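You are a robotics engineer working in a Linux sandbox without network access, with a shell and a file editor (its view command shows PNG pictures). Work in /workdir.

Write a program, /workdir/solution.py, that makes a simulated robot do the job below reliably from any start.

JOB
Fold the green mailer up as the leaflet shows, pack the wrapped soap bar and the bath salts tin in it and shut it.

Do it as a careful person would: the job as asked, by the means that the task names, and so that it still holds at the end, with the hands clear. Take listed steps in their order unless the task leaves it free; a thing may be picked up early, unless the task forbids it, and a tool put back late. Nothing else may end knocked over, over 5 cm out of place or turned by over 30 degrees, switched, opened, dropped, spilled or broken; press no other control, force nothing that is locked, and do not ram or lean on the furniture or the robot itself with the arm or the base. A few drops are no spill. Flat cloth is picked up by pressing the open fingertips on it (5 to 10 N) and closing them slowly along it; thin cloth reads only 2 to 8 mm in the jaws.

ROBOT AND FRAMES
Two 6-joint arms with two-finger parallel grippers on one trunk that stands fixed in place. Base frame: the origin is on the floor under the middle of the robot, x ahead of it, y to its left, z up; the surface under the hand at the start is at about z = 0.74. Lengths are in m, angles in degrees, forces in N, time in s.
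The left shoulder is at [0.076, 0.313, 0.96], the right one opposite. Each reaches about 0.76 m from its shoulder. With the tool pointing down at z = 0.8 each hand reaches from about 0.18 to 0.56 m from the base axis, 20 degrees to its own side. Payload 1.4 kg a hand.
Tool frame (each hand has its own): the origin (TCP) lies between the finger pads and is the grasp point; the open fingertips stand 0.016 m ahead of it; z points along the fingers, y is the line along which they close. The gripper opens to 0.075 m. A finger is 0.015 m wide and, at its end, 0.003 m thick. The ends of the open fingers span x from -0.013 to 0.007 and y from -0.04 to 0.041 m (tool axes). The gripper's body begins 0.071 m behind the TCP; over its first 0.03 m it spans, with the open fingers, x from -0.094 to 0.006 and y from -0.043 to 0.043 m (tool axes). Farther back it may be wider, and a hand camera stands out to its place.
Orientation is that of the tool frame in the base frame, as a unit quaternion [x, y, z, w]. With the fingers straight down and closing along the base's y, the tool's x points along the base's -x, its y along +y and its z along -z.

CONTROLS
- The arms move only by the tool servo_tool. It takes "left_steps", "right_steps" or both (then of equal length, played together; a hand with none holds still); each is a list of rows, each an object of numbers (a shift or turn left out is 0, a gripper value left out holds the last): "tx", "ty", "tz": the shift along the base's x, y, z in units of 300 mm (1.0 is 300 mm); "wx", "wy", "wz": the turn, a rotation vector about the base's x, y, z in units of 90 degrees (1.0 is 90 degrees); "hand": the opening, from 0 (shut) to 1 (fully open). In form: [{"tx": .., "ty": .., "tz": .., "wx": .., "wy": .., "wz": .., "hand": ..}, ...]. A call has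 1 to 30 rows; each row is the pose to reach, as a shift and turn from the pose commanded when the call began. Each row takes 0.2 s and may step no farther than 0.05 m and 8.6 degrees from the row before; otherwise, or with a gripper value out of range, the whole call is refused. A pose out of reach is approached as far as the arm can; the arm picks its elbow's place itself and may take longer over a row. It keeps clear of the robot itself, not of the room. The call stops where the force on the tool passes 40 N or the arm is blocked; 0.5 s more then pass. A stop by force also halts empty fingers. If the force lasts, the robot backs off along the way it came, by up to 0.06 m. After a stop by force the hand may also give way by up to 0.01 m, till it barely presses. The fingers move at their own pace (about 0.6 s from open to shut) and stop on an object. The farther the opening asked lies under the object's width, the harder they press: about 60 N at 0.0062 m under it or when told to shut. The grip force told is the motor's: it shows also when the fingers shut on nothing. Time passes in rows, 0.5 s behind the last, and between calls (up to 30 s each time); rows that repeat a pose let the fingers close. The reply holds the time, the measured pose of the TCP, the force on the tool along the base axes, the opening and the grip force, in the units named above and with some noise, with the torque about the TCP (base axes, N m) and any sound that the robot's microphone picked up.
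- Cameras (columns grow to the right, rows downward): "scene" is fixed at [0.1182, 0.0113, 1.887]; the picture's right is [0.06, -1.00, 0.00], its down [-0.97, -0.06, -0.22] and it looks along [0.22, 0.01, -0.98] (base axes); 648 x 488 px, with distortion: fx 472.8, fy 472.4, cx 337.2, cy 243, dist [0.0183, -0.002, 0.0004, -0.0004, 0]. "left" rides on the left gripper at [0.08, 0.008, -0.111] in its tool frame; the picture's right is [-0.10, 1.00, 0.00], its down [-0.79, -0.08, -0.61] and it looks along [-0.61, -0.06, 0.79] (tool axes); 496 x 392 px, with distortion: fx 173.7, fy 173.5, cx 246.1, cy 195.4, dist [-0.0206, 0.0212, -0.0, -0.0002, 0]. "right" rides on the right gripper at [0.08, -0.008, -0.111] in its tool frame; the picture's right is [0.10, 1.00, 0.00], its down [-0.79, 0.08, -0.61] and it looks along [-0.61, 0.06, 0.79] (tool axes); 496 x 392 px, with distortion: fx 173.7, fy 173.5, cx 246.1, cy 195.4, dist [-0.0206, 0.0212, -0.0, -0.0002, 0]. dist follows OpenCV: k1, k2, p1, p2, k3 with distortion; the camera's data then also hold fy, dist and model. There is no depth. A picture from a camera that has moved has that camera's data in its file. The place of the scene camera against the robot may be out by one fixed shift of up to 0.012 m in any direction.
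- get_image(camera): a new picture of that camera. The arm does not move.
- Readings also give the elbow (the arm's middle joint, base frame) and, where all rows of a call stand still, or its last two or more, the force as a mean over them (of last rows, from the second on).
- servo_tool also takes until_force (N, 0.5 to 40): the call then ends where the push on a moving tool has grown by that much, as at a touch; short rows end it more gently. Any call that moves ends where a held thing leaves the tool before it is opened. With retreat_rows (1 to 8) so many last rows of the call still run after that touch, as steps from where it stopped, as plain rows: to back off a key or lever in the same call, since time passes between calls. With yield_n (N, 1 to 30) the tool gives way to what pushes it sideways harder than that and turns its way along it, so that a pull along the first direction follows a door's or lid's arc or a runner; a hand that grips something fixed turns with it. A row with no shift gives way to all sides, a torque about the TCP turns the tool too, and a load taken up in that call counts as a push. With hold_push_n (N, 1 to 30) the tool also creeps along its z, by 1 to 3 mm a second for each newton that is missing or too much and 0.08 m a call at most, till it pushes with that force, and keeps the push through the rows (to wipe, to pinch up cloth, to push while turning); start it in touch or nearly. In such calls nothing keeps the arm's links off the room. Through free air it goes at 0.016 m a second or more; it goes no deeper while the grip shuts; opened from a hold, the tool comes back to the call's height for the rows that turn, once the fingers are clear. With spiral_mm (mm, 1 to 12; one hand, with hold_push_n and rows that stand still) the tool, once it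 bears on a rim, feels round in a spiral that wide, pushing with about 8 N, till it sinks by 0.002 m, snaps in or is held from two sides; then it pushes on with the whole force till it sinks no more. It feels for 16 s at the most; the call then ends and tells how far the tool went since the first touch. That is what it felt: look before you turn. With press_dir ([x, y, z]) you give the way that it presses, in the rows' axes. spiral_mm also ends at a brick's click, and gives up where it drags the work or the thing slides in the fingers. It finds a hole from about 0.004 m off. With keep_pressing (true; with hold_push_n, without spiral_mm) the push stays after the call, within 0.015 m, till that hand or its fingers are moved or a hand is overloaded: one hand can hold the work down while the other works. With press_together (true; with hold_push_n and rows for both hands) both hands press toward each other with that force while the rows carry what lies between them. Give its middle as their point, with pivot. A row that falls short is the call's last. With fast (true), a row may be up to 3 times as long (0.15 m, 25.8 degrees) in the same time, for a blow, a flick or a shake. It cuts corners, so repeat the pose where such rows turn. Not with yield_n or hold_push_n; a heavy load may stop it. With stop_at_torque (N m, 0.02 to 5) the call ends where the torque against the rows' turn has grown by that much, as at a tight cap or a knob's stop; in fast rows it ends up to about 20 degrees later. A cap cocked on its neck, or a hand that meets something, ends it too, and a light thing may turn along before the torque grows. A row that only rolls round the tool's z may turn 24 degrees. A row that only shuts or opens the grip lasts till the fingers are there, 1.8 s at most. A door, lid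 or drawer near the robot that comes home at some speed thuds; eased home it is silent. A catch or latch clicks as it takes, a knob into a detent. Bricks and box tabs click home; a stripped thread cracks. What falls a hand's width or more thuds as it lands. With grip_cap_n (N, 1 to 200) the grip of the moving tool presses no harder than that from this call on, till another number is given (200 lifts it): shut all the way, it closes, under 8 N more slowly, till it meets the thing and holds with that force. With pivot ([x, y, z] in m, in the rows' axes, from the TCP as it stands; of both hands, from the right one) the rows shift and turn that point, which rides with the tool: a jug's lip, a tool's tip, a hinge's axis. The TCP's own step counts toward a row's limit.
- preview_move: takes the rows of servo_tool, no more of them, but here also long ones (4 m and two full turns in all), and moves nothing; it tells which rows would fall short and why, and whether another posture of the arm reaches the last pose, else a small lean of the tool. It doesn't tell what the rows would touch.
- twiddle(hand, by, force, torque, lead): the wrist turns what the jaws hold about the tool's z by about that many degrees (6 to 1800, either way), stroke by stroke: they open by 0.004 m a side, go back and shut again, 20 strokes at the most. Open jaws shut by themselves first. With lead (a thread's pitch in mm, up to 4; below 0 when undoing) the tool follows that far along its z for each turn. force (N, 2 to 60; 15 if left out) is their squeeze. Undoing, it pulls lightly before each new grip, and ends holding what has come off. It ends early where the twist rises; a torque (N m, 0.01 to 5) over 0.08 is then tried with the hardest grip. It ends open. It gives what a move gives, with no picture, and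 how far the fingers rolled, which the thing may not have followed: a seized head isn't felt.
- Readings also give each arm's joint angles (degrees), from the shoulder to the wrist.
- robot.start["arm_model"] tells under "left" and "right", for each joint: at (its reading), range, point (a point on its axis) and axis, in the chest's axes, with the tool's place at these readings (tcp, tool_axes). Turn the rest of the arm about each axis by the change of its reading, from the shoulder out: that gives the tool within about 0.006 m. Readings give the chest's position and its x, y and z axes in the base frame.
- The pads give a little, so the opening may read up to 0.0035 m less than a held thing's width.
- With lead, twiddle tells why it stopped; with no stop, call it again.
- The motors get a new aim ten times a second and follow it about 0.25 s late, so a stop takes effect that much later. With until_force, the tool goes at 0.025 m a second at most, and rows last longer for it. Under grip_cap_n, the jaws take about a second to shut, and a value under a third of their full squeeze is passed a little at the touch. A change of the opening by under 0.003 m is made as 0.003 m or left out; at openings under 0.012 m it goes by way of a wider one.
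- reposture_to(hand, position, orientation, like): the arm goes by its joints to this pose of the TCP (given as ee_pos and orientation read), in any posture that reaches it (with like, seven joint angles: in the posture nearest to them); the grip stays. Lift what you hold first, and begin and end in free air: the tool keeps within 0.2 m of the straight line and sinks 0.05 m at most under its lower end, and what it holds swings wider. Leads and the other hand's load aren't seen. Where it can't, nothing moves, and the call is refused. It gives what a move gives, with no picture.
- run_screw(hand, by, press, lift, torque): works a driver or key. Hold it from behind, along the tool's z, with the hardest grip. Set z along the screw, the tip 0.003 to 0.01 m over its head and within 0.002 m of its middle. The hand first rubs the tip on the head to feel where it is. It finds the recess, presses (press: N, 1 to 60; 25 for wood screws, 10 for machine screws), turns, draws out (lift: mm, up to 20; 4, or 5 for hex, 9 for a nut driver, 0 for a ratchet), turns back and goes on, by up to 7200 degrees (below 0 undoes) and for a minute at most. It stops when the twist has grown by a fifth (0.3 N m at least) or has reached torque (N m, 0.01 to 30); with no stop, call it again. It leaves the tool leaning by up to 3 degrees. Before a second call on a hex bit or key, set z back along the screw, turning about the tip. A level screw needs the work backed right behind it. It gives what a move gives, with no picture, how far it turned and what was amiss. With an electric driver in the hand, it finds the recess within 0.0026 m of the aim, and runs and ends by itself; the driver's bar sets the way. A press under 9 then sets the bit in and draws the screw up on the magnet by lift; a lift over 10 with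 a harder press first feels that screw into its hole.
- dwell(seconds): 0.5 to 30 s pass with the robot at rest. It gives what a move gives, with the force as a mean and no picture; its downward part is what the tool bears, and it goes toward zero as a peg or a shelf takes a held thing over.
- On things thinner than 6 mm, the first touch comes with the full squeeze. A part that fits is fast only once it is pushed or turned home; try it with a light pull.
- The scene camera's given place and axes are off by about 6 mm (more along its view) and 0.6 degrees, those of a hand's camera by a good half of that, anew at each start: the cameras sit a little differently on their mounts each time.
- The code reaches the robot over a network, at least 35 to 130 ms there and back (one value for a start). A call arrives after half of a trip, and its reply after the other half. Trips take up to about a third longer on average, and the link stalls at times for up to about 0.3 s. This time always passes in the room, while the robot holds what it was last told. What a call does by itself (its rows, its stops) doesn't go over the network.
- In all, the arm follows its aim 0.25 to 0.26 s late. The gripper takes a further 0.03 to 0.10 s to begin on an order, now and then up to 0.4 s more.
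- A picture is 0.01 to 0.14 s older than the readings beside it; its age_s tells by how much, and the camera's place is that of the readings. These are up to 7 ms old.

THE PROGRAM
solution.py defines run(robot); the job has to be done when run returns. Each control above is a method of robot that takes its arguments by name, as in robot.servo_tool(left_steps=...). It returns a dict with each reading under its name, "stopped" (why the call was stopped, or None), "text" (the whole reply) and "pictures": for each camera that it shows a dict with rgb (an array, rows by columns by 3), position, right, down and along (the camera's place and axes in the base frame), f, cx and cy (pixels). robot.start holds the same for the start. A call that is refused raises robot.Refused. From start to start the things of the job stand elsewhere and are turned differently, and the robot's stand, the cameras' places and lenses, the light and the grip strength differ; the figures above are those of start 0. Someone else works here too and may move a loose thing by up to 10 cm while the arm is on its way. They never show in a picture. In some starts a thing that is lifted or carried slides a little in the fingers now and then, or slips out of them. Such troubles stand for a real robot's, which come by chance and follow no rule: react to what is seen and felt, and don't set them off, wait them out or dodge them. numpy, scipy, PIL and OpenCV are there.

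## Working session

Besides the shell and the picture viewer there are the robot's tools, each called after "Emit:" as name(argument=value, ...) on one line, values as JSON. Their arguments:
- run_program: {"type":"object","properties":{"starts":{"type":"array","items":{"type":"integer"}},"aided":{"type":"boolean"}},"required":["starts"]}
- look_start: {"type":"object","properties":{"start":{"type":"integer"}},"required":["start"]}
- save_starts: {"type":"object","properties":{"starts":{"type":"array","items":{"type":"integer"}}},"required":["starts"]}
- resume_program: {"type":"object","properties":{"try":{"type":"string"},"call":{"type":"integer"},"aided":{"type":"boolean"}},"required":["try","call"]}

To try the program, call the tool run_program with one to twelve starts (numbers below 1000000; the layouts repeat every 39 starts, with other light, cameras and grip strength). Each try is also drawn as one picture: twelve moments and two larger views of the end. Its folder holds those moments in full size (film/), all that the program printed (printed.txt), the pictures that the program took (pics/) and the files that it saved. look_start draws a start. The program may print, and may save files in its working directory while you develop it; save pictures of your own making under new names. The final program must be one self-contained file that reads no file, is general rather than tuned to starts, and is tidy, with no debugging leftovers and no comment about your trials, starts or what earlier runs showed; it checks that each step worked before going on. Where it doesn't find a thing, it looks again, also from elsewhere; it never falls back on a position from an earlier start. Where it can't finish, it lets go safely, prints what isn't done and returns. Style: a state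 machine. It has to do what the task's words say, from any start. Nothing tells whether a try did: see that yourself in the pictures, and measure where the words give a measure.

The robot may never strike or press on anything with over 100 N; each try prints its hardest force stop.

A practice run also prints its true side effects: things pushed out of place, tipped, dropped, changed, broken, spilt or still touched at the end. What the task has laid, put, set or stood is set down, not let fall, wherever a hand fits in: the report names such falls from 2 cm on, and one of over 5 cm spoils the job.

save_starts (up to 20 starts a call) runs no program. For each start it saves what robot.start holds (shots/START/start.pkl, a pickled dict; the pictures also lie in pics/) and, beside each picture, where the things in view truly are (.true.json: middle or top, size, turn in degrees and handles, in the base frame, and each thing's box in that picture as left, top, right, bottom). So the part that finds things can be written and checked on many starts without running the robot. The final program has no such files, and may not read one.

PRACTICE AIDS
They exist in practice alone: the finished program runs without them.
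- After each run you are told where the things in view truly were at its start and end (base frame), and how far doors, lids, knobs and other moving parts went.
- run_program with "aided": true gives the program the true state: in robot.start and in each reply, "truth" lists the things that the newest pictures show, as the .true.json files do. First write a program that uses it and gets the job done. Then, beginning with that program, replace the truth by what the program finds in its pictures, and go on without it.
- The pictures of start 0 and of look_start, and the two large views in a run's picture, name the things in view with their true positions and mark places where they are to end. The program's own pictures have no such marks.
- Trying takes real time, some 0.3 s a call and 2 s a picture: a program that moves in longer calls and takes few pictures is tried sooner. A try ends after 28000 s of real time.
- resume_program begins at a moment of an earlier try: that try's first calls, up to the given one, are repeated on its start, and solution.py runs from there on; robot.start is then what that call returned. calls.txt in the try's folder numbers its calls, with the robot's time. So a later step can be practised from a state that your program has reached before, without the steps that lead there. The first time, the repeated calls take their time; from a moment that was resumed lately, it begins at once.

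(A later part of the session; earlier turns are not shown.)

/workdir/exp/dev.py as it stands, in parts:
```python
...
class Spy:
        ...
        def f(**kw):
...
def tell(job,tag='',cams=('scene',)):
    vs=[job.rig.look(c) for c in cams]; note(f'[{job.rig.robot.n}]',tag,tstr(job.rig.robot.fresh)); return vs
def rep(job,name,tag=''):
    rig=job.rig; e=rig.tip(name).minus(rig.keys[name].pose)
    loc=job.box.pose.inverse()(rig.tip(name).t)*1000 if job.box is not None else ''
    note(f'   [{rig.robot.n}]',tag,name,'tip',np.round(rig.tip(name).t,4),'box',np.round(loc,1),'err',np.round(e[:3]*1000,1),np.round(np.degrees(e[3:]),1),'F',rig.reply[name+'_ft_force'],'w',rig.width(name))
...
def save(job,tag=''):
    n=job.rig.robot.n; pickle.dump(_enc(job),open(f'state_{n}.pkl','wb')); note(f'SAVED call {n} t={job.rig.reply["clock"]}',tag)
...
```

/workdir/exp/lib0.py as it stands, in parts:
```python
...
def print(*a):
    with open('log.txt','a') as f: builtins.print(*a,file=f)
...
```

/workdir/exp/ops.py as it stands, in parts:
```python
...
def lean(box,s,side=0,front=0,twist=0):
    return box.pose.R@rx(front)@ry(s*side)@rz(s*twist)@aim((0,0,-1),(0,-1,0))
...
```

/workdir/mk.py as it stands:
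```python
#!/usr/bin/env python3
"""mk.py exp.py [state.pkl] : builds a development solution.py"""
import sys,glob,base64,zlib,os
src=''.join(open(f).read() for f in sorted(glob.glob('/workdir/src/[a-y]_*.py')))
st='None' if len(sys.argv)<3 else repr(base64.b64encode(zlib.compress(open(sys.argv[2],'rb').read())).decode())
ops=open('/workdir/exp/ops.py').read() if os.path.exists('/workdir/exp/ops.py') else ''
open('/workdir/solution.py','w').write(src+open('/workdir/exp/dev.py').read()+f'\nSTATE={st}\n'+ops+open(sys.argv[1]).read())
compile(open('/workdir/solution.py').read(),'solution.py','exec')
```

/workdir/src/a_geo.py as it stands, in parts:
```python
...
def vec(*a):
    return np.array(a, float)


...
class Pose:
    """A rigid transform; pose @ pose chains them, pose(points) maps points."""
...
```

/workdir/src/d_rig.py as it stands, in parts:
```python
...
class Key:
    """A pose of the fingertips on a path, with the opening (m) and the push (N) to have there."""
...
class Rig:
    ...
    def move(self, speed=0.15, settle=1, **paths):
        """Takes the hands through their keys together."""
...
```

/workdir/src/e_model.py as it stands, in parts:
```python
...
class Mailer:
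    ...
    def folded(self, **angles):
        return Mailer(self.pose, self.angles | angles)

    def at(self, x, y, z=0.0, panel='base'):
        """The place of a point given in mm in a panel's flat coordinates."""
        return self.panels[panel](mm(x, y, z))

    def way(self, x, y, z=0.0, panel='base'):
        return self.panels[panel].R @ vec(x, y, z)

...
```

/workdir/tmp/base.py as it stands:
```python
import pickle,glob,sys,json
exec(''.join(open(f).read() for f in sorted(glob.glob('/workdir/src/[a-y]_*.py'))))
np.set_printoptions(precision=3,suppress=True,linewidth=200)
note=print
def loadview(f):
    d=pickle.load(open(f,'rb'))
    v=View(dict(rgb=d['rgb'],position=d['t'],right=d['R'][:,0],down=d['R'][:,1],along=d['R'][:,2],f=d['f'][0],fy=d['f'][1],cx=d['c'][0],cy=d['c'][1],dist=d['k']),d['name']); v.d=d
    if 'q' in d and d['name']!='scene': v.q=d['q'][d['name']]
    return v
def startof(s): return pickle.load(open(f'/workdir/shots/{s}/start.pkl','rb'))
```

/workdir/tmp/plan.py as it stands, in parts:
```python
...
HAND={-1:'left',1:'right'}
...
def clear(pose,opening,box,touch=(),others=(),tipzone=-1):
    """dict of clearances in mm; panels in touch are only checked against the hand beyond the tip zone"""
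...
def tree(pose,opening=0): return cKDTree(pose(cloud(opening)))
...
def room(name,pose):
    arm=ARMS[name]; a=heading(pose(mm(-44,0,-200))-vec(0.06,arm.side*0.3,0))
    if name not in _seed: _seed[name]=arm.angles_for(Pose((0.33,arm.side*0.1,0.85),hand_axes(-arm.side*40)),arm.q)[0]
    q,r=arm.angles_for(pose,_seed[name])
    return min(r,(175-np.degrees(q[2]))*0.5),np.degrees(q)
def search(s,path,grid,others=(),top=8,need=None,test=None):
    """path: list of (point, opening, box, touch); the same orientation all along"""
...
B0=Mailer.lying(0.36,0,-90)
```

Emit:
resume_program(try="025_start8", call=58, aided=true)

```text
start 8: the program ran to its end; ended at 99 s after 6 calls; force stops 0; side effects: pillow box is still touched; picture: runs/026_start8/film.png
truly, at the start (base frame, m): green mailer middle [0.437, -0.01, 0.741], turned -93.0 degrees; wrapped soap bar middle [0.572, 0.149, 0.749], turned -123.0 degrees; green mailer inside top [0.441, -0.011, 0.742], turned -93.0 degrees; bath salts tin middle [0.582, -0.338, 0.749], turned 94.0 degrees; green mailer left inner wall middle [0.447, 0.178, 0.741], turned to 0.0 degrees (shut 90.0, open 0.0); green mailer left wall top middle [0.445, 0.145, 0.741], turned to 0.0 degrees (shut 90.0, open 0.0); green mailer right inner wall middle [0.428, -0.198, 0.741], turned to 0.0 degrees (shut 90.0, open 0.0); green mailer left front ear middle [0.358, 0.107, 0.741], turned to -0.0 degrees (shut 90.0, open 0.0); green mailer left outer wall middle [0.443, 0.111, 0.741], turned to -0.0 degrees (shut 90.0, open 0.0); green mailer right wall top middle [0.43, -0.165, 0.741], turned to 0.0 degrees (shut 90.0, open 0.0)
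truly, at the end (base frame, m): green mailer middle [0.369, 0.003, 0.741], turned -92.0 degrees; wrapped soap bar middle [0.559, 0.167, 0.749], turned -153.0 degrees; green mailer inside top [0.373, 0.002, 0.742], turned -92.0 degrees; bath salts tin middle [0.582, -0.338, 0.749], turned 94.0 degrees; green mailer front wall middle [0.283, 0.006, 0.741], turned to 0.0 degrees (shut 90.0, open 0.0); green mailer back wall middle [0.456, -0.001, 0.741], turned to 0.0 degrees (shut 90.0, open 0.0); green mailer right outer wall middle [0.364, -0.119, 0.741], turned to 0.0 degrees (shut 90.0, open 0.0); green mailer left outer wall middle [0.374, 0.125, 0.741], turned to 0.0 degrees (shut 90.0, open 0.0); green mailer right front ear middle [0.279, -0.107, 0.741], turned to 0.0 degrees (shut 90.0, open 0.0); green mailer left front ear middle [0.289, 0.119, 0.741], turned to 0.0 degrees (shut 90.0, open 0.0); green mailer right back ear middle [0.45, -0.114, 0.741], turned to 0.0 degrees (shut 90.0, open 0.0); green mailer right wall top middle [0.363, -0.153, 0.741], turned to 0.0 degrees (shut 90.0, open 0.0); green mailer left back ear middle [0.459, 0.112, 0.741], turned to 0.0 degrees (shut 90.0, open 0.0); green mailer left inner wall middle [0.377, 0.191, 0.741], turned to 0.0 degrees (shut 90.0, open 0.0); green mailer right inner wall middle [0.361, -0.185, 0.741], turned to 0.0 degrees (shut 90.0, open 0.0); green mailer lid middle [0.541, -0.005, 0.749], turned to 8.6 degrees (shut 90.0, open 0.0)
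truly, parts that move: green mailer left inner wall turns from 90 (shut) to 0 (open) degrees: 0 at the start, 0 to 0 on the way, 0 at the end; green mailer left wall top turns from 90 (shut) to 0 (open) degrees: 0 at the start, 0 to 0 on the way, 0 at the end; green mailer right inner wall turns from 90 (shut) to 0 (open) degrees: 0 at the start, 0 to 0 on the way, 0 at the end; green mailer left front ear turns from 90 (shut) to 0 (open) degrees: -0 at the start, -0 to -0 on the way, 0 at the end; green mailer left outer wall turns from 90 (shut) to 0 (open) degrees: -0 at the start, -0 to -0 on the way, 0 at the end; green mailer right wall top turns from 90 (shut) to 0 (open) degrees: 0 at the start, 0 to 0 on the way, 0 at the end; green mailer right front ear turns from 90 (shut) to 0 (open) degrees: 0 at the start, 0 to 0 on the way, 0 at the end; green mailer right outer wall turns from 90 (shut) to 0 (open) degrees: -0 at the start, -0 to -0 on the way, 0 at the end
```

```bash
cd /workdir && ./lg; ./last 4 0.7 '*' 12
```

```text
== /workdir/runs/026_start8
[60] pressed M [0.369, 0.002, 0.741] yaw -92.0 tilt 0 
[62] released M [0.369, 0.002, 0.741] yaw -92.0 tilt 0 lid=9
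   TEXT 64 left hand out of reach, approached as far as the arm can: row 16 (row 16: the arm would meet the other arm; short by 0.009 m and 0.0 degrees)
   TEXT 64 the right forearm leant on something, up to 11 N
   TEXT 64 stops so far: 1
   TEXT 64 stopped in row 17 (right hand): the arm was blocked (hand on something outside); the commanded pose is now the measured one
Traceback (most recent call last):
  File "solution.py", line 751, in run
    try: main(job)
         ~~~~^^^^^
  File "solution.py", line 792, in main
    job.park('left'); pin(job,-1,40,-10,(30,10,90)); unpin(job,1); sync(job)
                      ~~~^^^^^^^^^^^^^^^^^^^^^^^^^^
  File "solution.py", line 773, in pin
    job.rig.move(**{HAND[s]:[Key(b.at(s*(x+110),y-20,130),R,0),Key(p+0.09*UP,R),Key(p+0.02*UP,R),Key(p,R,speed=0.05),Key(p,R,push=-force*UP,wait=1)]})
    ~~~~~~~~~~~~^^^^^^^^^^^^^^^^^^^^^^^^^^^^^^^^^^^^^^^^^^^^^^^^^^^^^^^^^^^^^^^^^^^^^^^^^^^^^^^^^^^^^^^^^^^^^^^^^^^^^^^^^^^^^^^^^^^^^^^^^^^^^^^^^^^^^^
  File "solution.py", line 361, in move
    self.send(orders)
    ~~~~~~~~~^^^^^^^^
  File "solution.py", line 390, in send
    raise Trouble(f"a move was stopped: {self.reply['stopped'] or 'out of reach'}")
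<run_path>.Trouble: a move was stopped: stopped in row 17 (right hand): the arm was blocked (hand on something outside); the commanded pose is now the measured one

SAVED call 64 t=99.1 end
```

View /workdir/tmp/m.png

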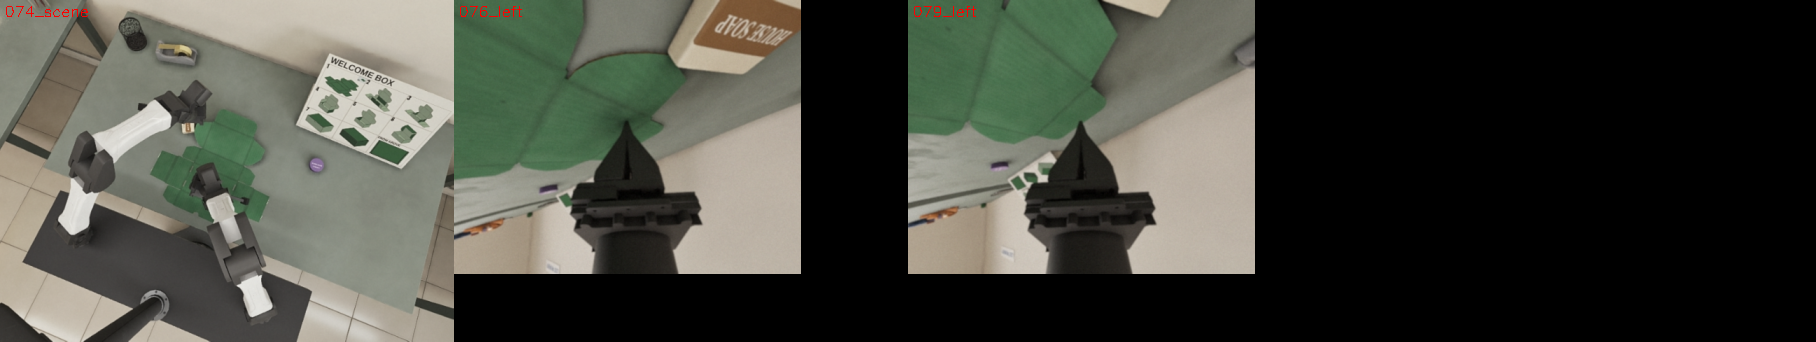

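```bash
cd /workdir && sed -i "s/job.park('left'); pin(job,-1,40,-10,(30,10,90)); unpin(job,1); sync(job)/unpin(job,1); job.park('left'); pin(job,-1,20,-10,(30,10,90)); sync(job); save(job)/" exp/e18.py && ./mk.py exp/e18.py runs/025_start8/state_58.pkl
```

```text
(no output)
```

Emit:
resume_program(try="025_start8", call=58, aided=true)

```text
start 8: the program ran to its end; ended at 124 s after 30 calls; force stops 0; side effects: pillow box is still touched; pillow box back is still touched; pillow box lid is still touched; pillow box right dust is still touched; pillow box flap is still touched; picture: runs/027_start8/film.png
truly, at the start (base frame, m): green mailer middle [0.437, -0.01, 0.741], turned -93.0 degrees; wrapped soap bar middle [0.572, 0.149, 0.749], turned -123.0 degrees; green mailer inside top [0.441, -0.011, 0.742], turned -93.0 degrees; bath salts tin middle [0.582, -0.338, 0.749], turned 94.0 degrees; green mailer left inner wall middle [0.447, 0.178, 0.741], turned to 0.0 degrees (shut 90.0, open 0.0); green mailer left wall top middle [0.445, 0.145, 0.741], turned to 0.0 degrees (shut 90.0, open 0.0); green mailer right inner wall middle [0.428, -0.198, 0.741], turned to 0.0 degrees (shut 90.0, open 0.0); green mailer left front ear middle [0.358, 0.107, 0.741], turned to -0.0 degrees (shut 90.0, open 0.0); green mailer left outer wall middle [0.443, 0.111, 0.741], turned to -0.0 degrees (shut 90.0, open 0.0); green mailer right wall top middle [0.43, -0.165, 0.741], turned to 0.0 degrees (shut 90.0, open 0.0)
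truly, at the end (base frame, m): green mailer middle [0.37, 0.003, 0.741], turned -92.0 degrees; wrapped soap bar middle [0.559, 0.167, 0.749], turned -154.0 degrees; green mailer inside top [0.374, 0.003, 0.742], turned -92.0 degrees; bath salts tin middle [0.582, -0.338, 0.749], turned 94.0 degrees; green mailer right back ear middle [0.42, -0.111, 0.77], turned to 0.0 degrees (shut 90.0, open 0.0); green mailer right lid wing middle [0.41, -0.103, 0.859], turned to 12.4 degrees (shut 90.0, open 0.0); green mailer back wall middle [0.424, 0.002, 0.772], turned to 93.5 degrees (shut 90.0, open 0.0); green mailer front wall middle [0.283, 0.006, 0.741], turned to 0.0 degrees (shut 90.0, open 0.0); green mailer left outer wall middle [0.373, 0.125, 0.741], turned to 0.0 degrees (shut 90.0, open 0.0); green mailer right outer wall middle [0.366, -0.118, 0.741], turned to -0.0 degrees (shut 90.0, open 0.0); green mailer lid middle [0.418, 0.002, 0.858], turned to 0.3 degrees (shut 90.0, open 0.0); green mailer left back ear middle [0.427, 0.115, 0.77], turned to 0.0 degrees (shut 90.0, open 0.0); green mailer left front ear middle [0.288, 0.119, 0.741], turned to 0.0 degrees (shut 90.0, open 0.0); green mailer right wall top middle [0.364, -0.152, 0.741], turned to 0.0 degrees (shut 90.0, open 0.0); green mailer left wall top middle [0.375, 0.159, 0.741], turned to 0.0 degrees (shut 90.0, open 0.0); green mailer right inner wall middle [0.363, -0.185, 0.741], turned to 0.0 degrees (shut 90.0, open 0.0)
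truly, parts that move: green mailer left inner wall turns from 90 (shut) to 0 (open) degrees: 0 at the start, 0 to 0 on the way, 0 at the end; green mailer left wall top turns from 90 (shut) to 0 (open) degrees: 0 at the start, 0 to 0 on the way, 0 at the end; green mailer right inner wall turns from 90 (shut) to 0 (open) degrees: 0 at the start, 0 to 0 on the way, 0 at the end; green mailer left front ear turns from 90 (shut) to 0 (open) degrees: -0 at the start, -0 to -0 on the way, 0 at the end; green mailer left outer wall turns from 90 (shut) to 0 (open) degrees: -0 at the start, -0 to -0 on the way, 0 at the end; green mailer right wall top turns from 90 (shut) to 0 (open) degrees: 0 at the start, 0 to 0 on the way, 0 at the end; green mailer front wall turns from 90 (shut) to 0 (open) degrees: 0 at the start, 0 to 0 on the way, 0 at the end; green mailer back wall turns from 90 (shut) to 0 (open) degrees: -0 at the start, -0 to 93.5 on the way, 93.5 at the end
```

```bash
cd /workdir && ./lg; ./last 4 0.7 '*' 12
```

```text
== /workdir/runs/027_start8
[60] pressed M [0.369, 0.002, 0.741] yaw -92.0 tilt 0 
[62] released M [0.369, 0.002, 0.741] yaw -92.0 tilt 0 lid=9
[66]  M [0.369, 0.003, 0.741] yaw -92.0 tilt 0 
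SAVED call 66 t=104.0 
[68] under M [0.369, 0.003, 0.741] yaw -92.0 tilt 0 lid=9
   [68]  right tip [ 0.5466 -0.1433  0.7399] box [128.4 189.   -1.1] err [-1.1 -1.3 -3.1] [ 0.3  0.3 -0.1] F [7.8, -1.6, -4.1] w 0.0
[70] lifted M [0.369, 0.003, 0.741] yaw -92.0 tilt 0 back=3 lid=18 wingR=6
   [70]  right tip [ 0.5428 -0.1415  0.762 ] box [126.8 185.1  21. ] err [-3.1 -1.6 -9. ] [-0.9  0.3  0. ] F [-0.5, 0.0, 1.7] w 0.0
[72] in M [0.37, 0.003, 0.741] yaw -92.0 tilt 0 back=1 lid=22 wingR=13
   [72]  right tip [ 0.5321 -0.1221  0.76  ] box [108.  173.2  19. ] err [  2.5 -12.2  -3. ] [ 0.1 -0.1 -1.3] F [7.2, -4.3, -3.6] w 0.0
[74] in2 M [0.37, 0.003, 0.741] yaw -92.0 tilt 0 back=7 lid=26 wingR=29
   [74]  right tip [ 0.502  -0.0899  0.7557] box [ 77.6 141.3  14.7] err [ 0.9 -6.7 -7.3] [-0.5  0.  -0.8] F [6.9, -3.7, -4.7] w 0.0
[76] 35 M [0.37, 0.003, 0.741] yaw -92.0 tilt 0 back=19 lid=31 wingR=23
   [76]  right tip [ 0.4889 -0.0892  0.7671] box [ 77.6 128.3  26.1] err [14.8 -9.5 -7.6] [-2.6 -3.2 -2.2] F [8.1, -3.9, -3.7] w 0.0
[79] 50 M [0.37, 0.003, 0.741] yaw -92.0 tilt 0 back=37 lid=28 wingR=13
   [79]  right tip [ 0.4755 -0.0885  0.7834] box [ 77.7 114.8  42.4] err [12.  -9.4 -4.9] [-1.2 -3.  -1.6] F [3.5, -1.4, -3.4] w 0.0
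[81] 65 M [0.37, 0.003, 0.741] yaw -92.0 tilt 0 back=56 lid=20 wingR=12
   [81]  right tip [ 0.4562 -0.0873  0.7895] box [77.6 95.6 48.5] err [10.8 -9.2 -0.1] [ 0.  -2.  -1.5] F [5.4, -2.8, -2.0] w 0.0
[83] 80 M [0.37, 0.003, 0.741] yaw -92.0 tilt 0 back=69 lid=19 wingR=12
   [83]  right tip [ 0.4423 -0.087   0.7964] box [78.2 81.6 55.4] err [10.4 -9.8  1.1] [ 0.5 -1.3 -1.8] F [5.2, -3.9, -2.3] w 0.0
[85] 95 M [0.37, 0.003, 0.741] yaw -92.0 tilt 0 back=81 lid=17 wingR=12
   [85]  right tip [ 0.4299 -0.0862  0.8002] box [78.  69.2 59.2] err [12.5 -9.8  2.9] [ 0.2 -1.9 -1.6] F [5.6, -4.3, 0.5] w 0.0
[88] 110 M [0.37, 0.003, 0.741] yaw -92.0 tilt 0 back=94 wingR=12
   [88]  right tip [ 0.4172 -0.0861  0.8009] box [78.6 56.5 59.9] err [ 14.4 -10.5   5.6] [ 0.3 -2.  -1.5] F [6.9, -5.4, 1.7] w 0.0
SAVED call 88 t=123.7 
SAVED call 88 t=123.7 end
```

View /workdir/tmp/m.png

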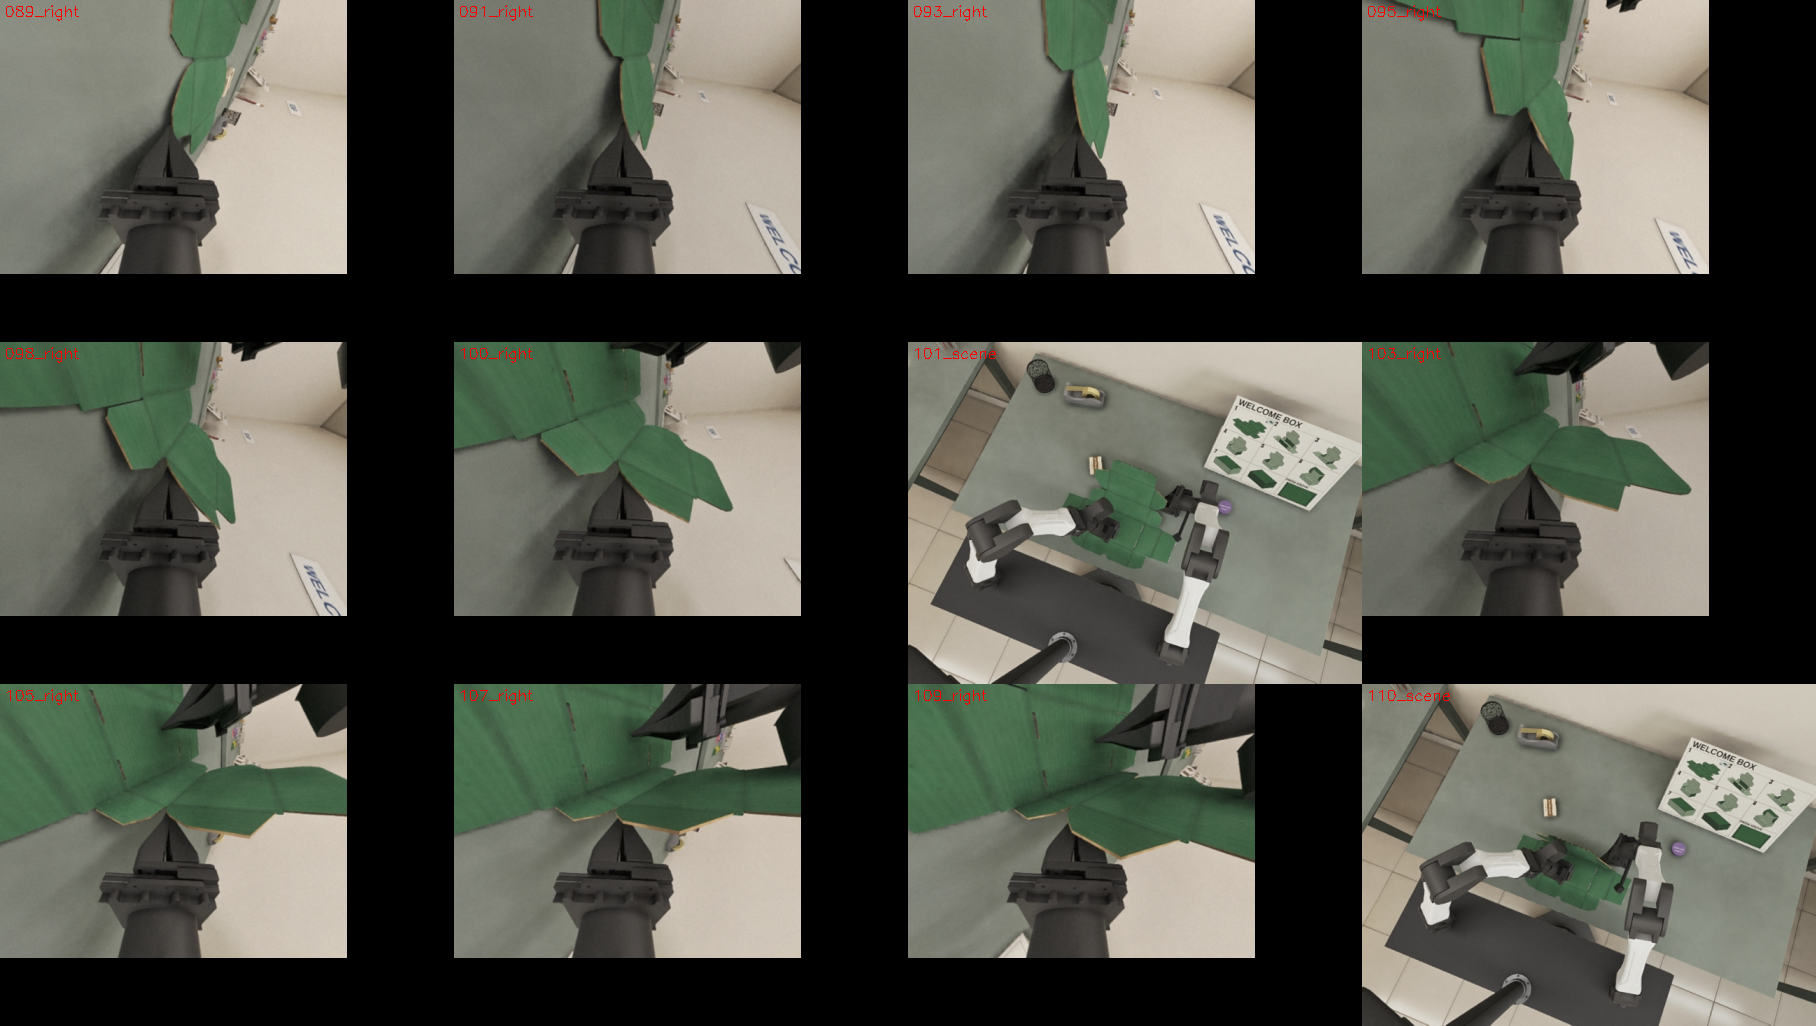

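```bash
cd /workdir && cat > exp/e19.py <<'E'
def main(job):
    rig=job.rig; b=job.box; f=b.folded(lid=0,wingL=0)
    def A(a,side,front,tw,y=108,F=0):
        m=f.folded(back=a); return Key(m.at(68,y,-5,'back'),lean(b,1,side,front,tw),0,speed=0.05,push=F*m.way(0,0,1,'back'))
    for a,o,F in ((110,(45,-15,0),2),(120,(45,-15,0),3),(135,(40,-10,0),4)):
        rig.move(right=[A(a,*o,F=F)]); tell(job,a,('right','left','scene')); rep(job,'right'); rep(job,'left')
    rig.move(speed=0.05,right=[A(a,45,-15,0) for a in (120,100,80,60)]+[Key(f.at(160,110,50),lean(b,1,55,-15,0))]);tell(job,'rel',('right','left','scene'))
    save(job)
E
./mk.py exp/e19.py runs/027_start8/state_88.pkl
```

```text
(no output)
```

Emit:
resume_program(try="027_start8", call=88, aided=true)

```text
start 8: the program ran to its end; ended at 132 s after 16 calls; force stops 0; side effects: pillow box is still touched; picture: runs/028_start8/film.png
truly, at the start (base frame, m): green mailer middle [0.437, -0.01, 0.741], turned -93.0 degrees; wrapped soap bar middle [0.572, 0.149, 0.749], turned -123.0 degrees; green mailer inside top [0.441, -0.011, 0.742], turned -93.0 degrees; bath salts tin middle [0.582, -0.338, 0.749], turned 94.0 degrees; green mailer left inner wall middle [0.447, 0.178, 0.741], turned to 0.0 degrees (shut 90.0, open 0.0); green mailer left wall top middle [0.445, 0.145, 0.741], turned to 0.0 degrees (shut 90.0, open 0.0); green mailer right inner wall middle [0.428, -0.198, 0.741], turned to 0.0 degrees (shut 90.0, open 0.0); green mailer left front ear middle [0.358, 0.107, 0.741], turned to -0.0 degrees (shut 90.0, open 0.0); green mailer left outer wall middle [0.443, 0.111, 0.741], turned to -0.0 degrees (shut 90.0, open 0.0); green mailer right wall top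 middle [0.43, -0.165, 0.741], turned to 0.0 degrees (shut 90.0, open 0.0)
truly, at the end (base frame, m): green mailer middle [0.37, 0.003, 0.741], turned -92.0 degrees; wrapped soap bar middle [0.559, 0.167, 0.749], turned -154.0 degrees; green mailer inside top [0.374, 0.003, 0.742], turned -92.0 degrees; bath salts tin middle [0.582, -0.338, 0.749], turned 94.0 degrees; green mailer right lid wing middle [0.496, -0.106, 0.832], turned to 11.7 degrees (shut 90.0, open 0.0); green mailer front wall middle [0.283, 0.006, 0.741], turned to 0.0 degrees (shut 90.0, open 0.0); green mailer right back ear middle [0.437, -0.112, 0.766], turned to -0.0 degrees (shut 90.0, open 0.0); green mailer back wall middle [0.442, 0.001, 0.768], turned to 58.6 degrees (shut 90.0, open 0.0); green mailer left outer wall middle [0.374, 0.125, 0.741], turned to 0.0 degrees (shut 90.0, open 0.0); green mailer left front ear middle [0.288, 0.119, 0.741], turned to 0.0 degrees (shut 90.0, open 0.0); green mailer left back ear middle [0.445, 0.114, 0.766], turned to -0.0 degrees (shut 90.0, open 0.0); green mailer left wall top middle [0.375, 0.159, 0.741], turned to 0.0 degrees (shut 90.0, open 0.0); green mailer right inner wall middle [0.363, -0.185, 0.741], turned to 0.0 degrees (shut 90.0, open 0.0); green mailer right wall top middle [0.364, -0.152, 0.741], turned to 0.0 degrees (shut 90.0, open 0.0); green mailer right outer wall middle [0.366, -0.118, 0.741], turned to -0.0 degrees (shut 90.0, open 0.0); green mailer right front ear middle [0.28, -0.107, 0.741], turned to 0.0 degrees (shut 90.0, open 0.0)
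truly, parts that move: green mailer left inner wall turns from 90 (shut) to 0 (open) degrees: 0 at the start, 0 to 0 on the way, 0 at the end; green mailer left wall top turns from 90 (shut) to 0 (open) degrees: 0 at the start, 0 to 0 on the way, 0 at the end; green mailer right inner wall turns from 90 (shut) to 0 (open) degrees: 0 at the start, 0 to 0 on the way, 0 at the end; green mailer left front ear turns from 90 (shut) to 0 (open) degrees: -0 at the start, -0 to -0 on the way, 0 at the end; green mailer left outer wall turns from 90 (shut) to 0 (open) degrees: -0 at the start, -0 to -0 on the way, 0 at the end; green mailer right wall top turns from 90 (shut) to 0 (open) degrees: 0 at the start, 0 to 0 on the way, 0 at the end; green mailer front wall turns from 90 (shut) to 0 (open) degrees: 0 at the start, 0 to 0 on the way, 0 at the end; green mailer back wall turns from 90 (shut) to 0 (open) degrees: -0 at the start, -0 to 136.6 on the way, 58.6 at the end
```

```bash
cd /workdir && ./lg; ./last 3 0.7 '*' 6
```

```text
== /workdir/runs/028_start8
[92] 110 M [0.37, 0.003, 0.741] yaw -92.0 tilt 0 back=103 lid=-13 wingR=12
   [92]  right tip [ 0.4067 -0.0843  0.7974] box [77.5 45.9 56.4] err [ 2.5 -9.6  5.9] [-0.3  0.5 -1.5] F [-3.3, -4.6, 6.6] w 0.0
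   [92]  left tip [0.3527 0.0187 0.7422] box [-22.3 -13.8   1.2] err [-3.7  3.6 -0.8] [0.8 0.8 0.3] F [-2.7, 2.3, 20.0] w 0.0
[96] 120 M [0.37, 0.003, 0.741] yaw -92.0 tilt 0 back=121 lid=-37 wingR=12
   [96]  right tip [ 0.3896 -0.0848  0.7909] box [78.9 28.9 49.9] err [ -6.  -10.6   2.4] [-0.2  3.  -1.1] F [7.1, -6.4, 1.9] w 0.0
   [96]  left tip [0.3527 0.0187 0.7422] box [-22.3 -13.8   1.2] err [-3.7  3.6 -0.8] [0.8 0.8 0.3] F [-2.3, 1.6, 20.8] w 0.0
[100] 135 M [0.37, 0.003, 0.741] yaw -92.0 tilt 0 back=137 lid=-56 wingR=12
   [100]  right tip [ 0.3776 -0.0736  0.7816] box [68.4 16.3 40.6] err [-6.5 -0.   0.3] [ 0.3  2.  -0. ] F [7.3, -1.1, 1.4] w 0.0
   [100]  left tip [0.3526 0.0186 0.7422] box [-22.2 -13.9   1.2] err [-3.8  3.5 -0.8] [0.8 0.8 0.3] F [-1.5, 1.5, 21.5] w 0.0
[104] rel M [0.37, 0.003, 0.741] yaw -92.0 tilt 0 back=59 wingR=12
SAVED call 104 t=132.2 
SAVED call 104 t=132.2 end
```

View /workdir/tmp/m.png

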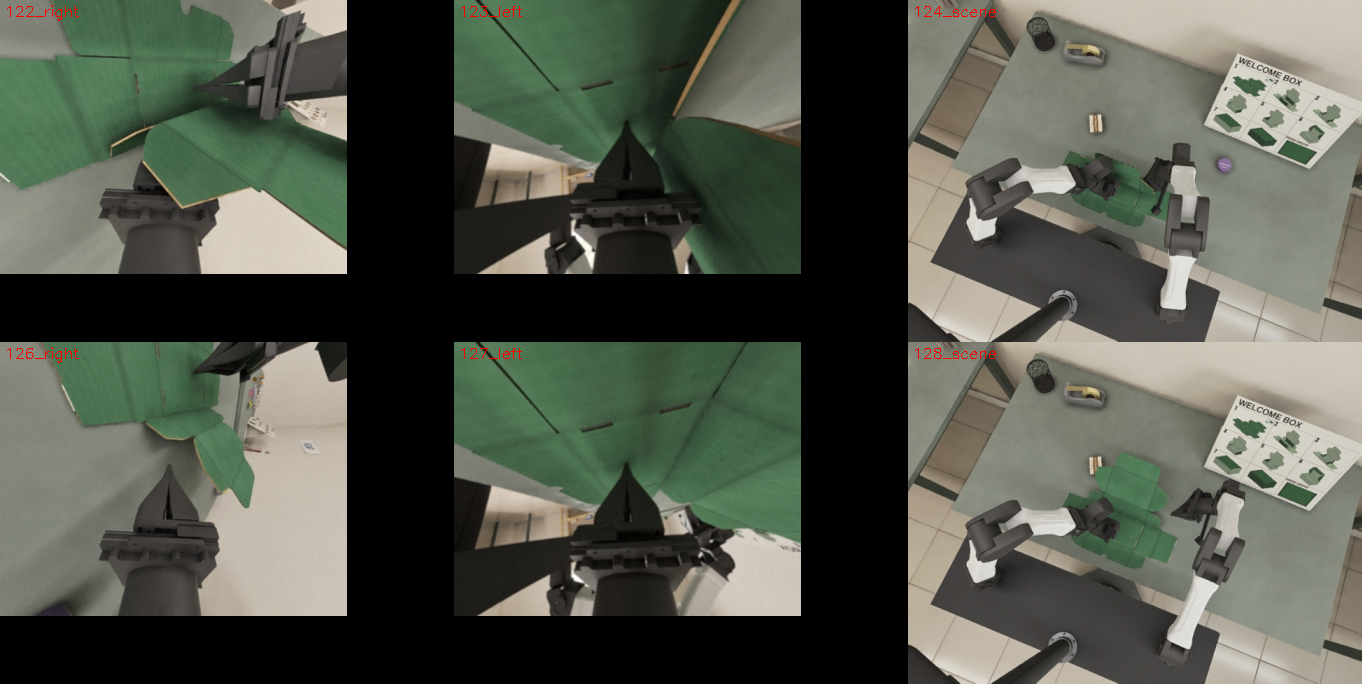

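```bash
cd /workdir && cat > tmp/p1.py <<'E'
exec(open('tmp/plan.py').read())
W=B0.folded(back=88,lid=-22)
print('pin for front')
for x,y in ((40,15),(40,22),(60,20),(70,25)):
    print(x,y); search(1,[(W.at(x,y,2),0,W.folded(front=a),()) for a in (90,110,130,150,165)],(range(10,51,10),range(-20,31,5),range(60,136,15)),top=3)
pinp=tree(Pose(W.at(55,18,2),lean(W,1,30,0,105)))
print('front sweep')
def path(angs,x,r,off=-9): return [(W.folded(front=a).at(x,-56-r,off,'front'),0,W.folded(front=a),('front',)) for a in angs]
G=(range(0,61,10),range(-30,51,10),range(0,136,15))
for angs in ((45,),(60,75),(90,110),(130,165),(70,90,110,130,165)):
    print(angs); search(-1,path(angs,-55,50),G,[pinp],top=4)
print('front tip up'); 
def path(angs,x): return [(W.folded(front=a).at(x,-117.6,0,'front')+W.way(0,-0.012,0),0,W.folded(front=a),('front',)) for a in angs]
search(-1,path((1,20,40,60),-55),(range(0,41,10),(-20,),range(75,106,15)),[pinp])
V=W.folded(front=89)
print('pin for ears')
for x,y in ((25,0),(40,0),(40,5)):
  search(1,[(V.at(x,y,2),0,V.folded(earFR=80,earBR=80),()),(V.at(x,y,2),0,V,())],(range(0,46,8),range(-16,17,4),range(70,136,10)),top=3)
pinp=tree(Pose(V.at(35,0,2),lean(V,1,20,0,100)))
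def ear(n,angs,x=126,y=None):
    return [(V.folded(**{n:a}).at(-x,(1 if 'B' in n else -1)*y,-7,n),0,V.folded(**{n:a}),(n,)) for a in angs]
G=(range(0,71,10),range(-20,51,10),range(-40,136,20))
print('back ear all');search(-1,ear('earBL',(-12,0,30,60,90,120,145),128,88),G,[pinp])
print('front ear all');search(-1,ear('earFL',(-12,0,30,60,90,120,145),128,88),G,[pinp])
E
python3 tmp/p1.py | sed 's/np.float64//g'
```

```text
pin for front
40 15
   ((10, 0, 90), (2.3), 'lid', (38.5))
   ((10, 5, 90), (2.0), 'front', (35.8))
   ((20, 5, 90), (1.1), 'front', (31.3))
40 22
   ((10, 10, 90), (4.0), 'front', (34.0))
   ((20, 10, 75), (3.2), 'front', (30.8))
   ((10, 5, 90), (3.0), 'lid', (36.6))
60 20
   ((10, 5, 90), (4.9), 'lid', (34.3))
   ((10, 10, 90), (3.1), 'front', (31.8))
   ((20, 5, 90), (2.8), 'wingR', (30.2))
70 25
   ((10, 10, 90), (5.5), 'front', (31.4))
   ((20, 10, 90), (5.1), 'wingR', (27.4))
   ((30, 10, 90), (4.6), 'wingR', (24.2))
front sweep
(45,)
   none
(60, 75)
   none
(90, 110)
   ((20, 30, 75), (17.3), 'front', (15.0))
   ((20, 40, 75), (19.8), 'front', (11.4))
   ((20, 30, 90), (17.6), 'front', (10.9))
   ((20, 20, 105), (15.6), 'front', (13.9))
(130, 165)
   ((30, 0, 135), (20.4), 'front', (20.4))
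   ((30, 10, 135), (22.9), 'earFL', (16.1))
   ((30, 30, 30), (23.6), 'earFL', (14.4))
   ((30, 30, 45), (22.3), 'hand', (14.2))
(70, 90, 110, 130, 165)
   ((30, 30, 90), (10.5), 'front', (8.9))
   ((30, 30, 75), (9.5), 'front', (9.6))
   ((40, 30, 75), (6.9), 'front', (6.0))
   ((40, 30, 90), (6.6), 'front', (5.3))
front tip up
   ((30, -20, 105), (12.2), 'table', (20.0))
   ((30, -20, 90), (11.5), 'table', (21.6))
   ((30, -20, 75), (11.2), 'table', (22.6))
   ((20, -20, 105), (11.1), 'hand', (18.1))
   ((40, -20, 105), (9.7), 'table', (16.2))
   ((40, -20, 90), (8.7), 'table', (17.6))
   ((40, -20, 75), (8.2), 'table', (18.7))
   ((20, -20, 75), (4.8), 'hand', (26.8))
pin for ears
   ((0, 0, 90), (16.8), 'lid', (41.5))
   ((8, 0, 90), (16.2), 'lid', (39.4))
   ((8, 0, 100), (15.6), 'front', (38.4))
   ((0, 0, 90), (16.8), 'lid', (41.9))
   ((8, 0, 90), (16.2), 'lid', (37.7))
   ((8, 0, 100), (15.6), 'front', (36.7))
   ((0, 4, 90), (15.1), 'front', (40.4))
   ((8, 4, 90), (14.1), 'front', (36.2))
   ((16, 4, 80), (13.8), 'front', (33.2))
back ear all
   none
front ear all
   none
```

```bash
cd /workdir && cat > tmp/p1.py <<'E'
exec(open('tmp/plan.py').read())
V=B0.folded(back=88,lid=-22,front=89)
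for x,sd in ((60,10),(50,15),(45,22)):
    print(x,sd,min(clear(Pose(V.at(x,0,2),lean(V,1,sd,2,90)),0,V.folded(earFR=85,earBR=85)).items(),key=lambda t:t[1]))
pinp=tree(Pose(V.at(50,0,2),lean(V,1,15,2,90)))
def ear(n,angs,x=126,y=None,o={}):
    return [(V.folded(**{n:a}).at(-x,(1 if 'B' in n else -1)*y,-10,n),0,V.folded(**{n:a},**o),(n,)) for a in angs]
G=(range(0,71,10),range(-30,51,10),range(-40,136,20))
for n,o in (('earBL',{}),('earFL',{'earBL':80})):
  for angs in ((-12,0,30),(60,90),(120,145),(-12,0,30,60,90,120,145)):
    print(n,angs);search(-1,ear(n,angs,126,92,o),G,[pinp],top=4)
E
python3 tmp/p1.py | sed 's/np.float64//g'
```

```text
60 10 ('front', (13.069036376413177))
50 15 ('front', (11.909100856086335))
45 22 ('front', (10.312278898795215))
earBL (-12, 0, 30)
   ((60, -30, 40), (12.4), 'earBL', (12.2))
   ((50, -20, 0), (12.0), 'earBL', (24.5))
   ((40, -20, -40), (11.8), 'earBL', (23.9))
   ((50, -20, 20), (11.5), 'earBL', (24.4))
earBL (60, 90)
   ((60, 40, -40), (21.5), 'earBL', (16.7))
   ((50, 30, -40), (20.4), 'earBL', (17.0))
   ((60, 0, 120), (22.9), 'earBL', (13.8))
   ((60, 10, 120), (22.0), 'earBL', (13.9))
earBL (120, 145)
   ((50, 20, 100), (18.0), 'wingL', (14.2))
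   ((30, 40, 20), (18.0), 'earBL', (13.6))
   ((50, 10, 120), (15.9), 'wingL', (16.5))
   ((20, 40, -40), (15.9), 'earFL', (13.0))
earBL (-12, 0, 30, 60, 90, 120, 145)
   none
earFL (-12, 0, 30)
   ((30, 20, 80), (13.0), 'earFL', (7.7))
   ((20, 30, 80), (13.6), 'earFL', (7.2))
   ((20, 10, 100), (10.3), 'earFL', (13.6))
   ((40, 10, 80), (10.1), 'earFL', (9.6))
earFL (60, 90)
   ((50, -10, 120), (19.5), 'earBL', (19.1))
   ((60, 0, 120), (19.5), 'earBL', (13.4))
   ((50, 0, 100), (19.2), 'earFL', (16.3))
   ((50, 0, 120), (19.2), 'earFL', (14.4))
earFL (120, 145)
   ((60, 0, 80), (14.5), 'earFL', (17.1))
   ((50, 0, 60), (13.8), 'earFL', (20.9))
   ((60, 0, 60), (13.0), 'earBL', (18.9))
   ((60, -10, 80), (12.6), 'earBL', (21.1))
earFL (-12, 0, 30, 60, 90, 120, 145)
   ((60, 20, 80), (6.6), 'front', (3.7))
   ((50, 20, 60), (4.5), 'front', (5.6))
   ((40, 20, 60), (2.3), 'front', (6.7))
   ((60, 30, 60), (1.6), 'table', (2.2))
```

```bash
cd /workdir && cat >> tmp/plan.py <<'E'
def ori(frames,a):
    F=np.array(frames,float); return [np.interp(a,F[:,0],F[:,k]) for k in (1,2,3)]
def check(s,fn,frames,angs,others=(),verbose=True):
    """fn(a)->(point,opening,box,touch)"""
    out=[]; 
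    for a in angs:
        p,g,b,touch=fn(a); pose=Pose(p,lean(b,s,*ori(frames,a)))
        c=clear(pose,g,b,touch,others); n=min(c,key=c.get); r=min(room(HAND[s],Pose(p+vec(dx,0,0),pose.R))[0] for dx in (-0.01,0.01))
        out.append((a,round(c[n]),n,round(r)))
    if verbose: print(frames,' '.join(f'{a}:{c}{n}/{r}' for a,c,n,r in out))
    return out
def optimise(s,fn,frames,angs,others=(),iters=300,cap=14):
    rng=np.random.default_rng(0)
    def score(F):
        o=check(s,fn,F,angs,others,False); v=np.array([min(c,r*1.2,cap) for a,c,n,r in o]); A=np.array(F,float)
        return v.min()+0.5*v.mean()-0.01*np.abs(np.diff(A[:,1:],axis=0)).sum()
    best=score(frames); F=np.array(frames)
    for i in range(iters):
        G=F.copy(); k=rng.integers(len(F)); d=rng.integers(-2,3,3)*5*(1+(i%5==0)); 
        if i%3==0: G[:,1:]+=d
        else: G[k,1:]+=d
        sc=score(G.tolist())
        if sc>best: best,F=sc,G
    check(s,fn,[tuple(f) for f in F.tolist()],angs,others); return F
E
cat > tmp/p1.py <<'E'
exec(open('tmp/plan.py').read())
V=B0.folded(back=88,lid=-20,front=89,wingL=6)
pinp=tree(Pose(V.at(50,0,2),lean(V,1,15,2,90)))
def ear(n,x=126,y=92,o={}):
    return lambda a:(V.folded(**{n:a}).at(-x,(1 if 'B' in n else -1)*y,-10,n),0,V.folded(**{n:a},**o),(n,))
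A=(-10,0,20,45,70,95,120,145)
optimise(-1,ear('earBL'),[(0,50,-20,20),(145,30,40,20)],A,[pinp],150)
optimise(-1,ear('earBL'),[(0,50,-20,20),(145,50,20,100)],A,[pinp],150)
optimise(-1,ear('earFL',o={'earBL':80}),[(0,30,20,80),(145,55,0,75)],A,[pinp],150)
E
time python3 tmp/p1.py | sed 's/np.float64//g'
```

```text
[(0, 70, 10, -15), (145, 30, 55, 0)] -10:0earBL/18 0:11table/18 20:14earBL/23 45:17earBL/23 70:11wingL/17 95:14wingL/13 120:18wingL/11 145:18table/11
[(0, 65, -10, 10), (145, 60, 20, 115)] -10:10earBL/22 0:13earBL/22 20:15earBL/23 45:5wingL/25 70:2wingL/25 95:9table/19 120:16table/16 145:13earFL/14
[(0, 40, 10, 80), (145, 45, 0, 80)] -10:10earFL/10 0:12earFL/11 20:16earFL/13 45:19earFL/15 70:18earFL/18 95:17earFL/20 120:15earFL/21 145:12earFL/21
real	0m19.803s
user	0m18.867s
sys	0m0.153s
```

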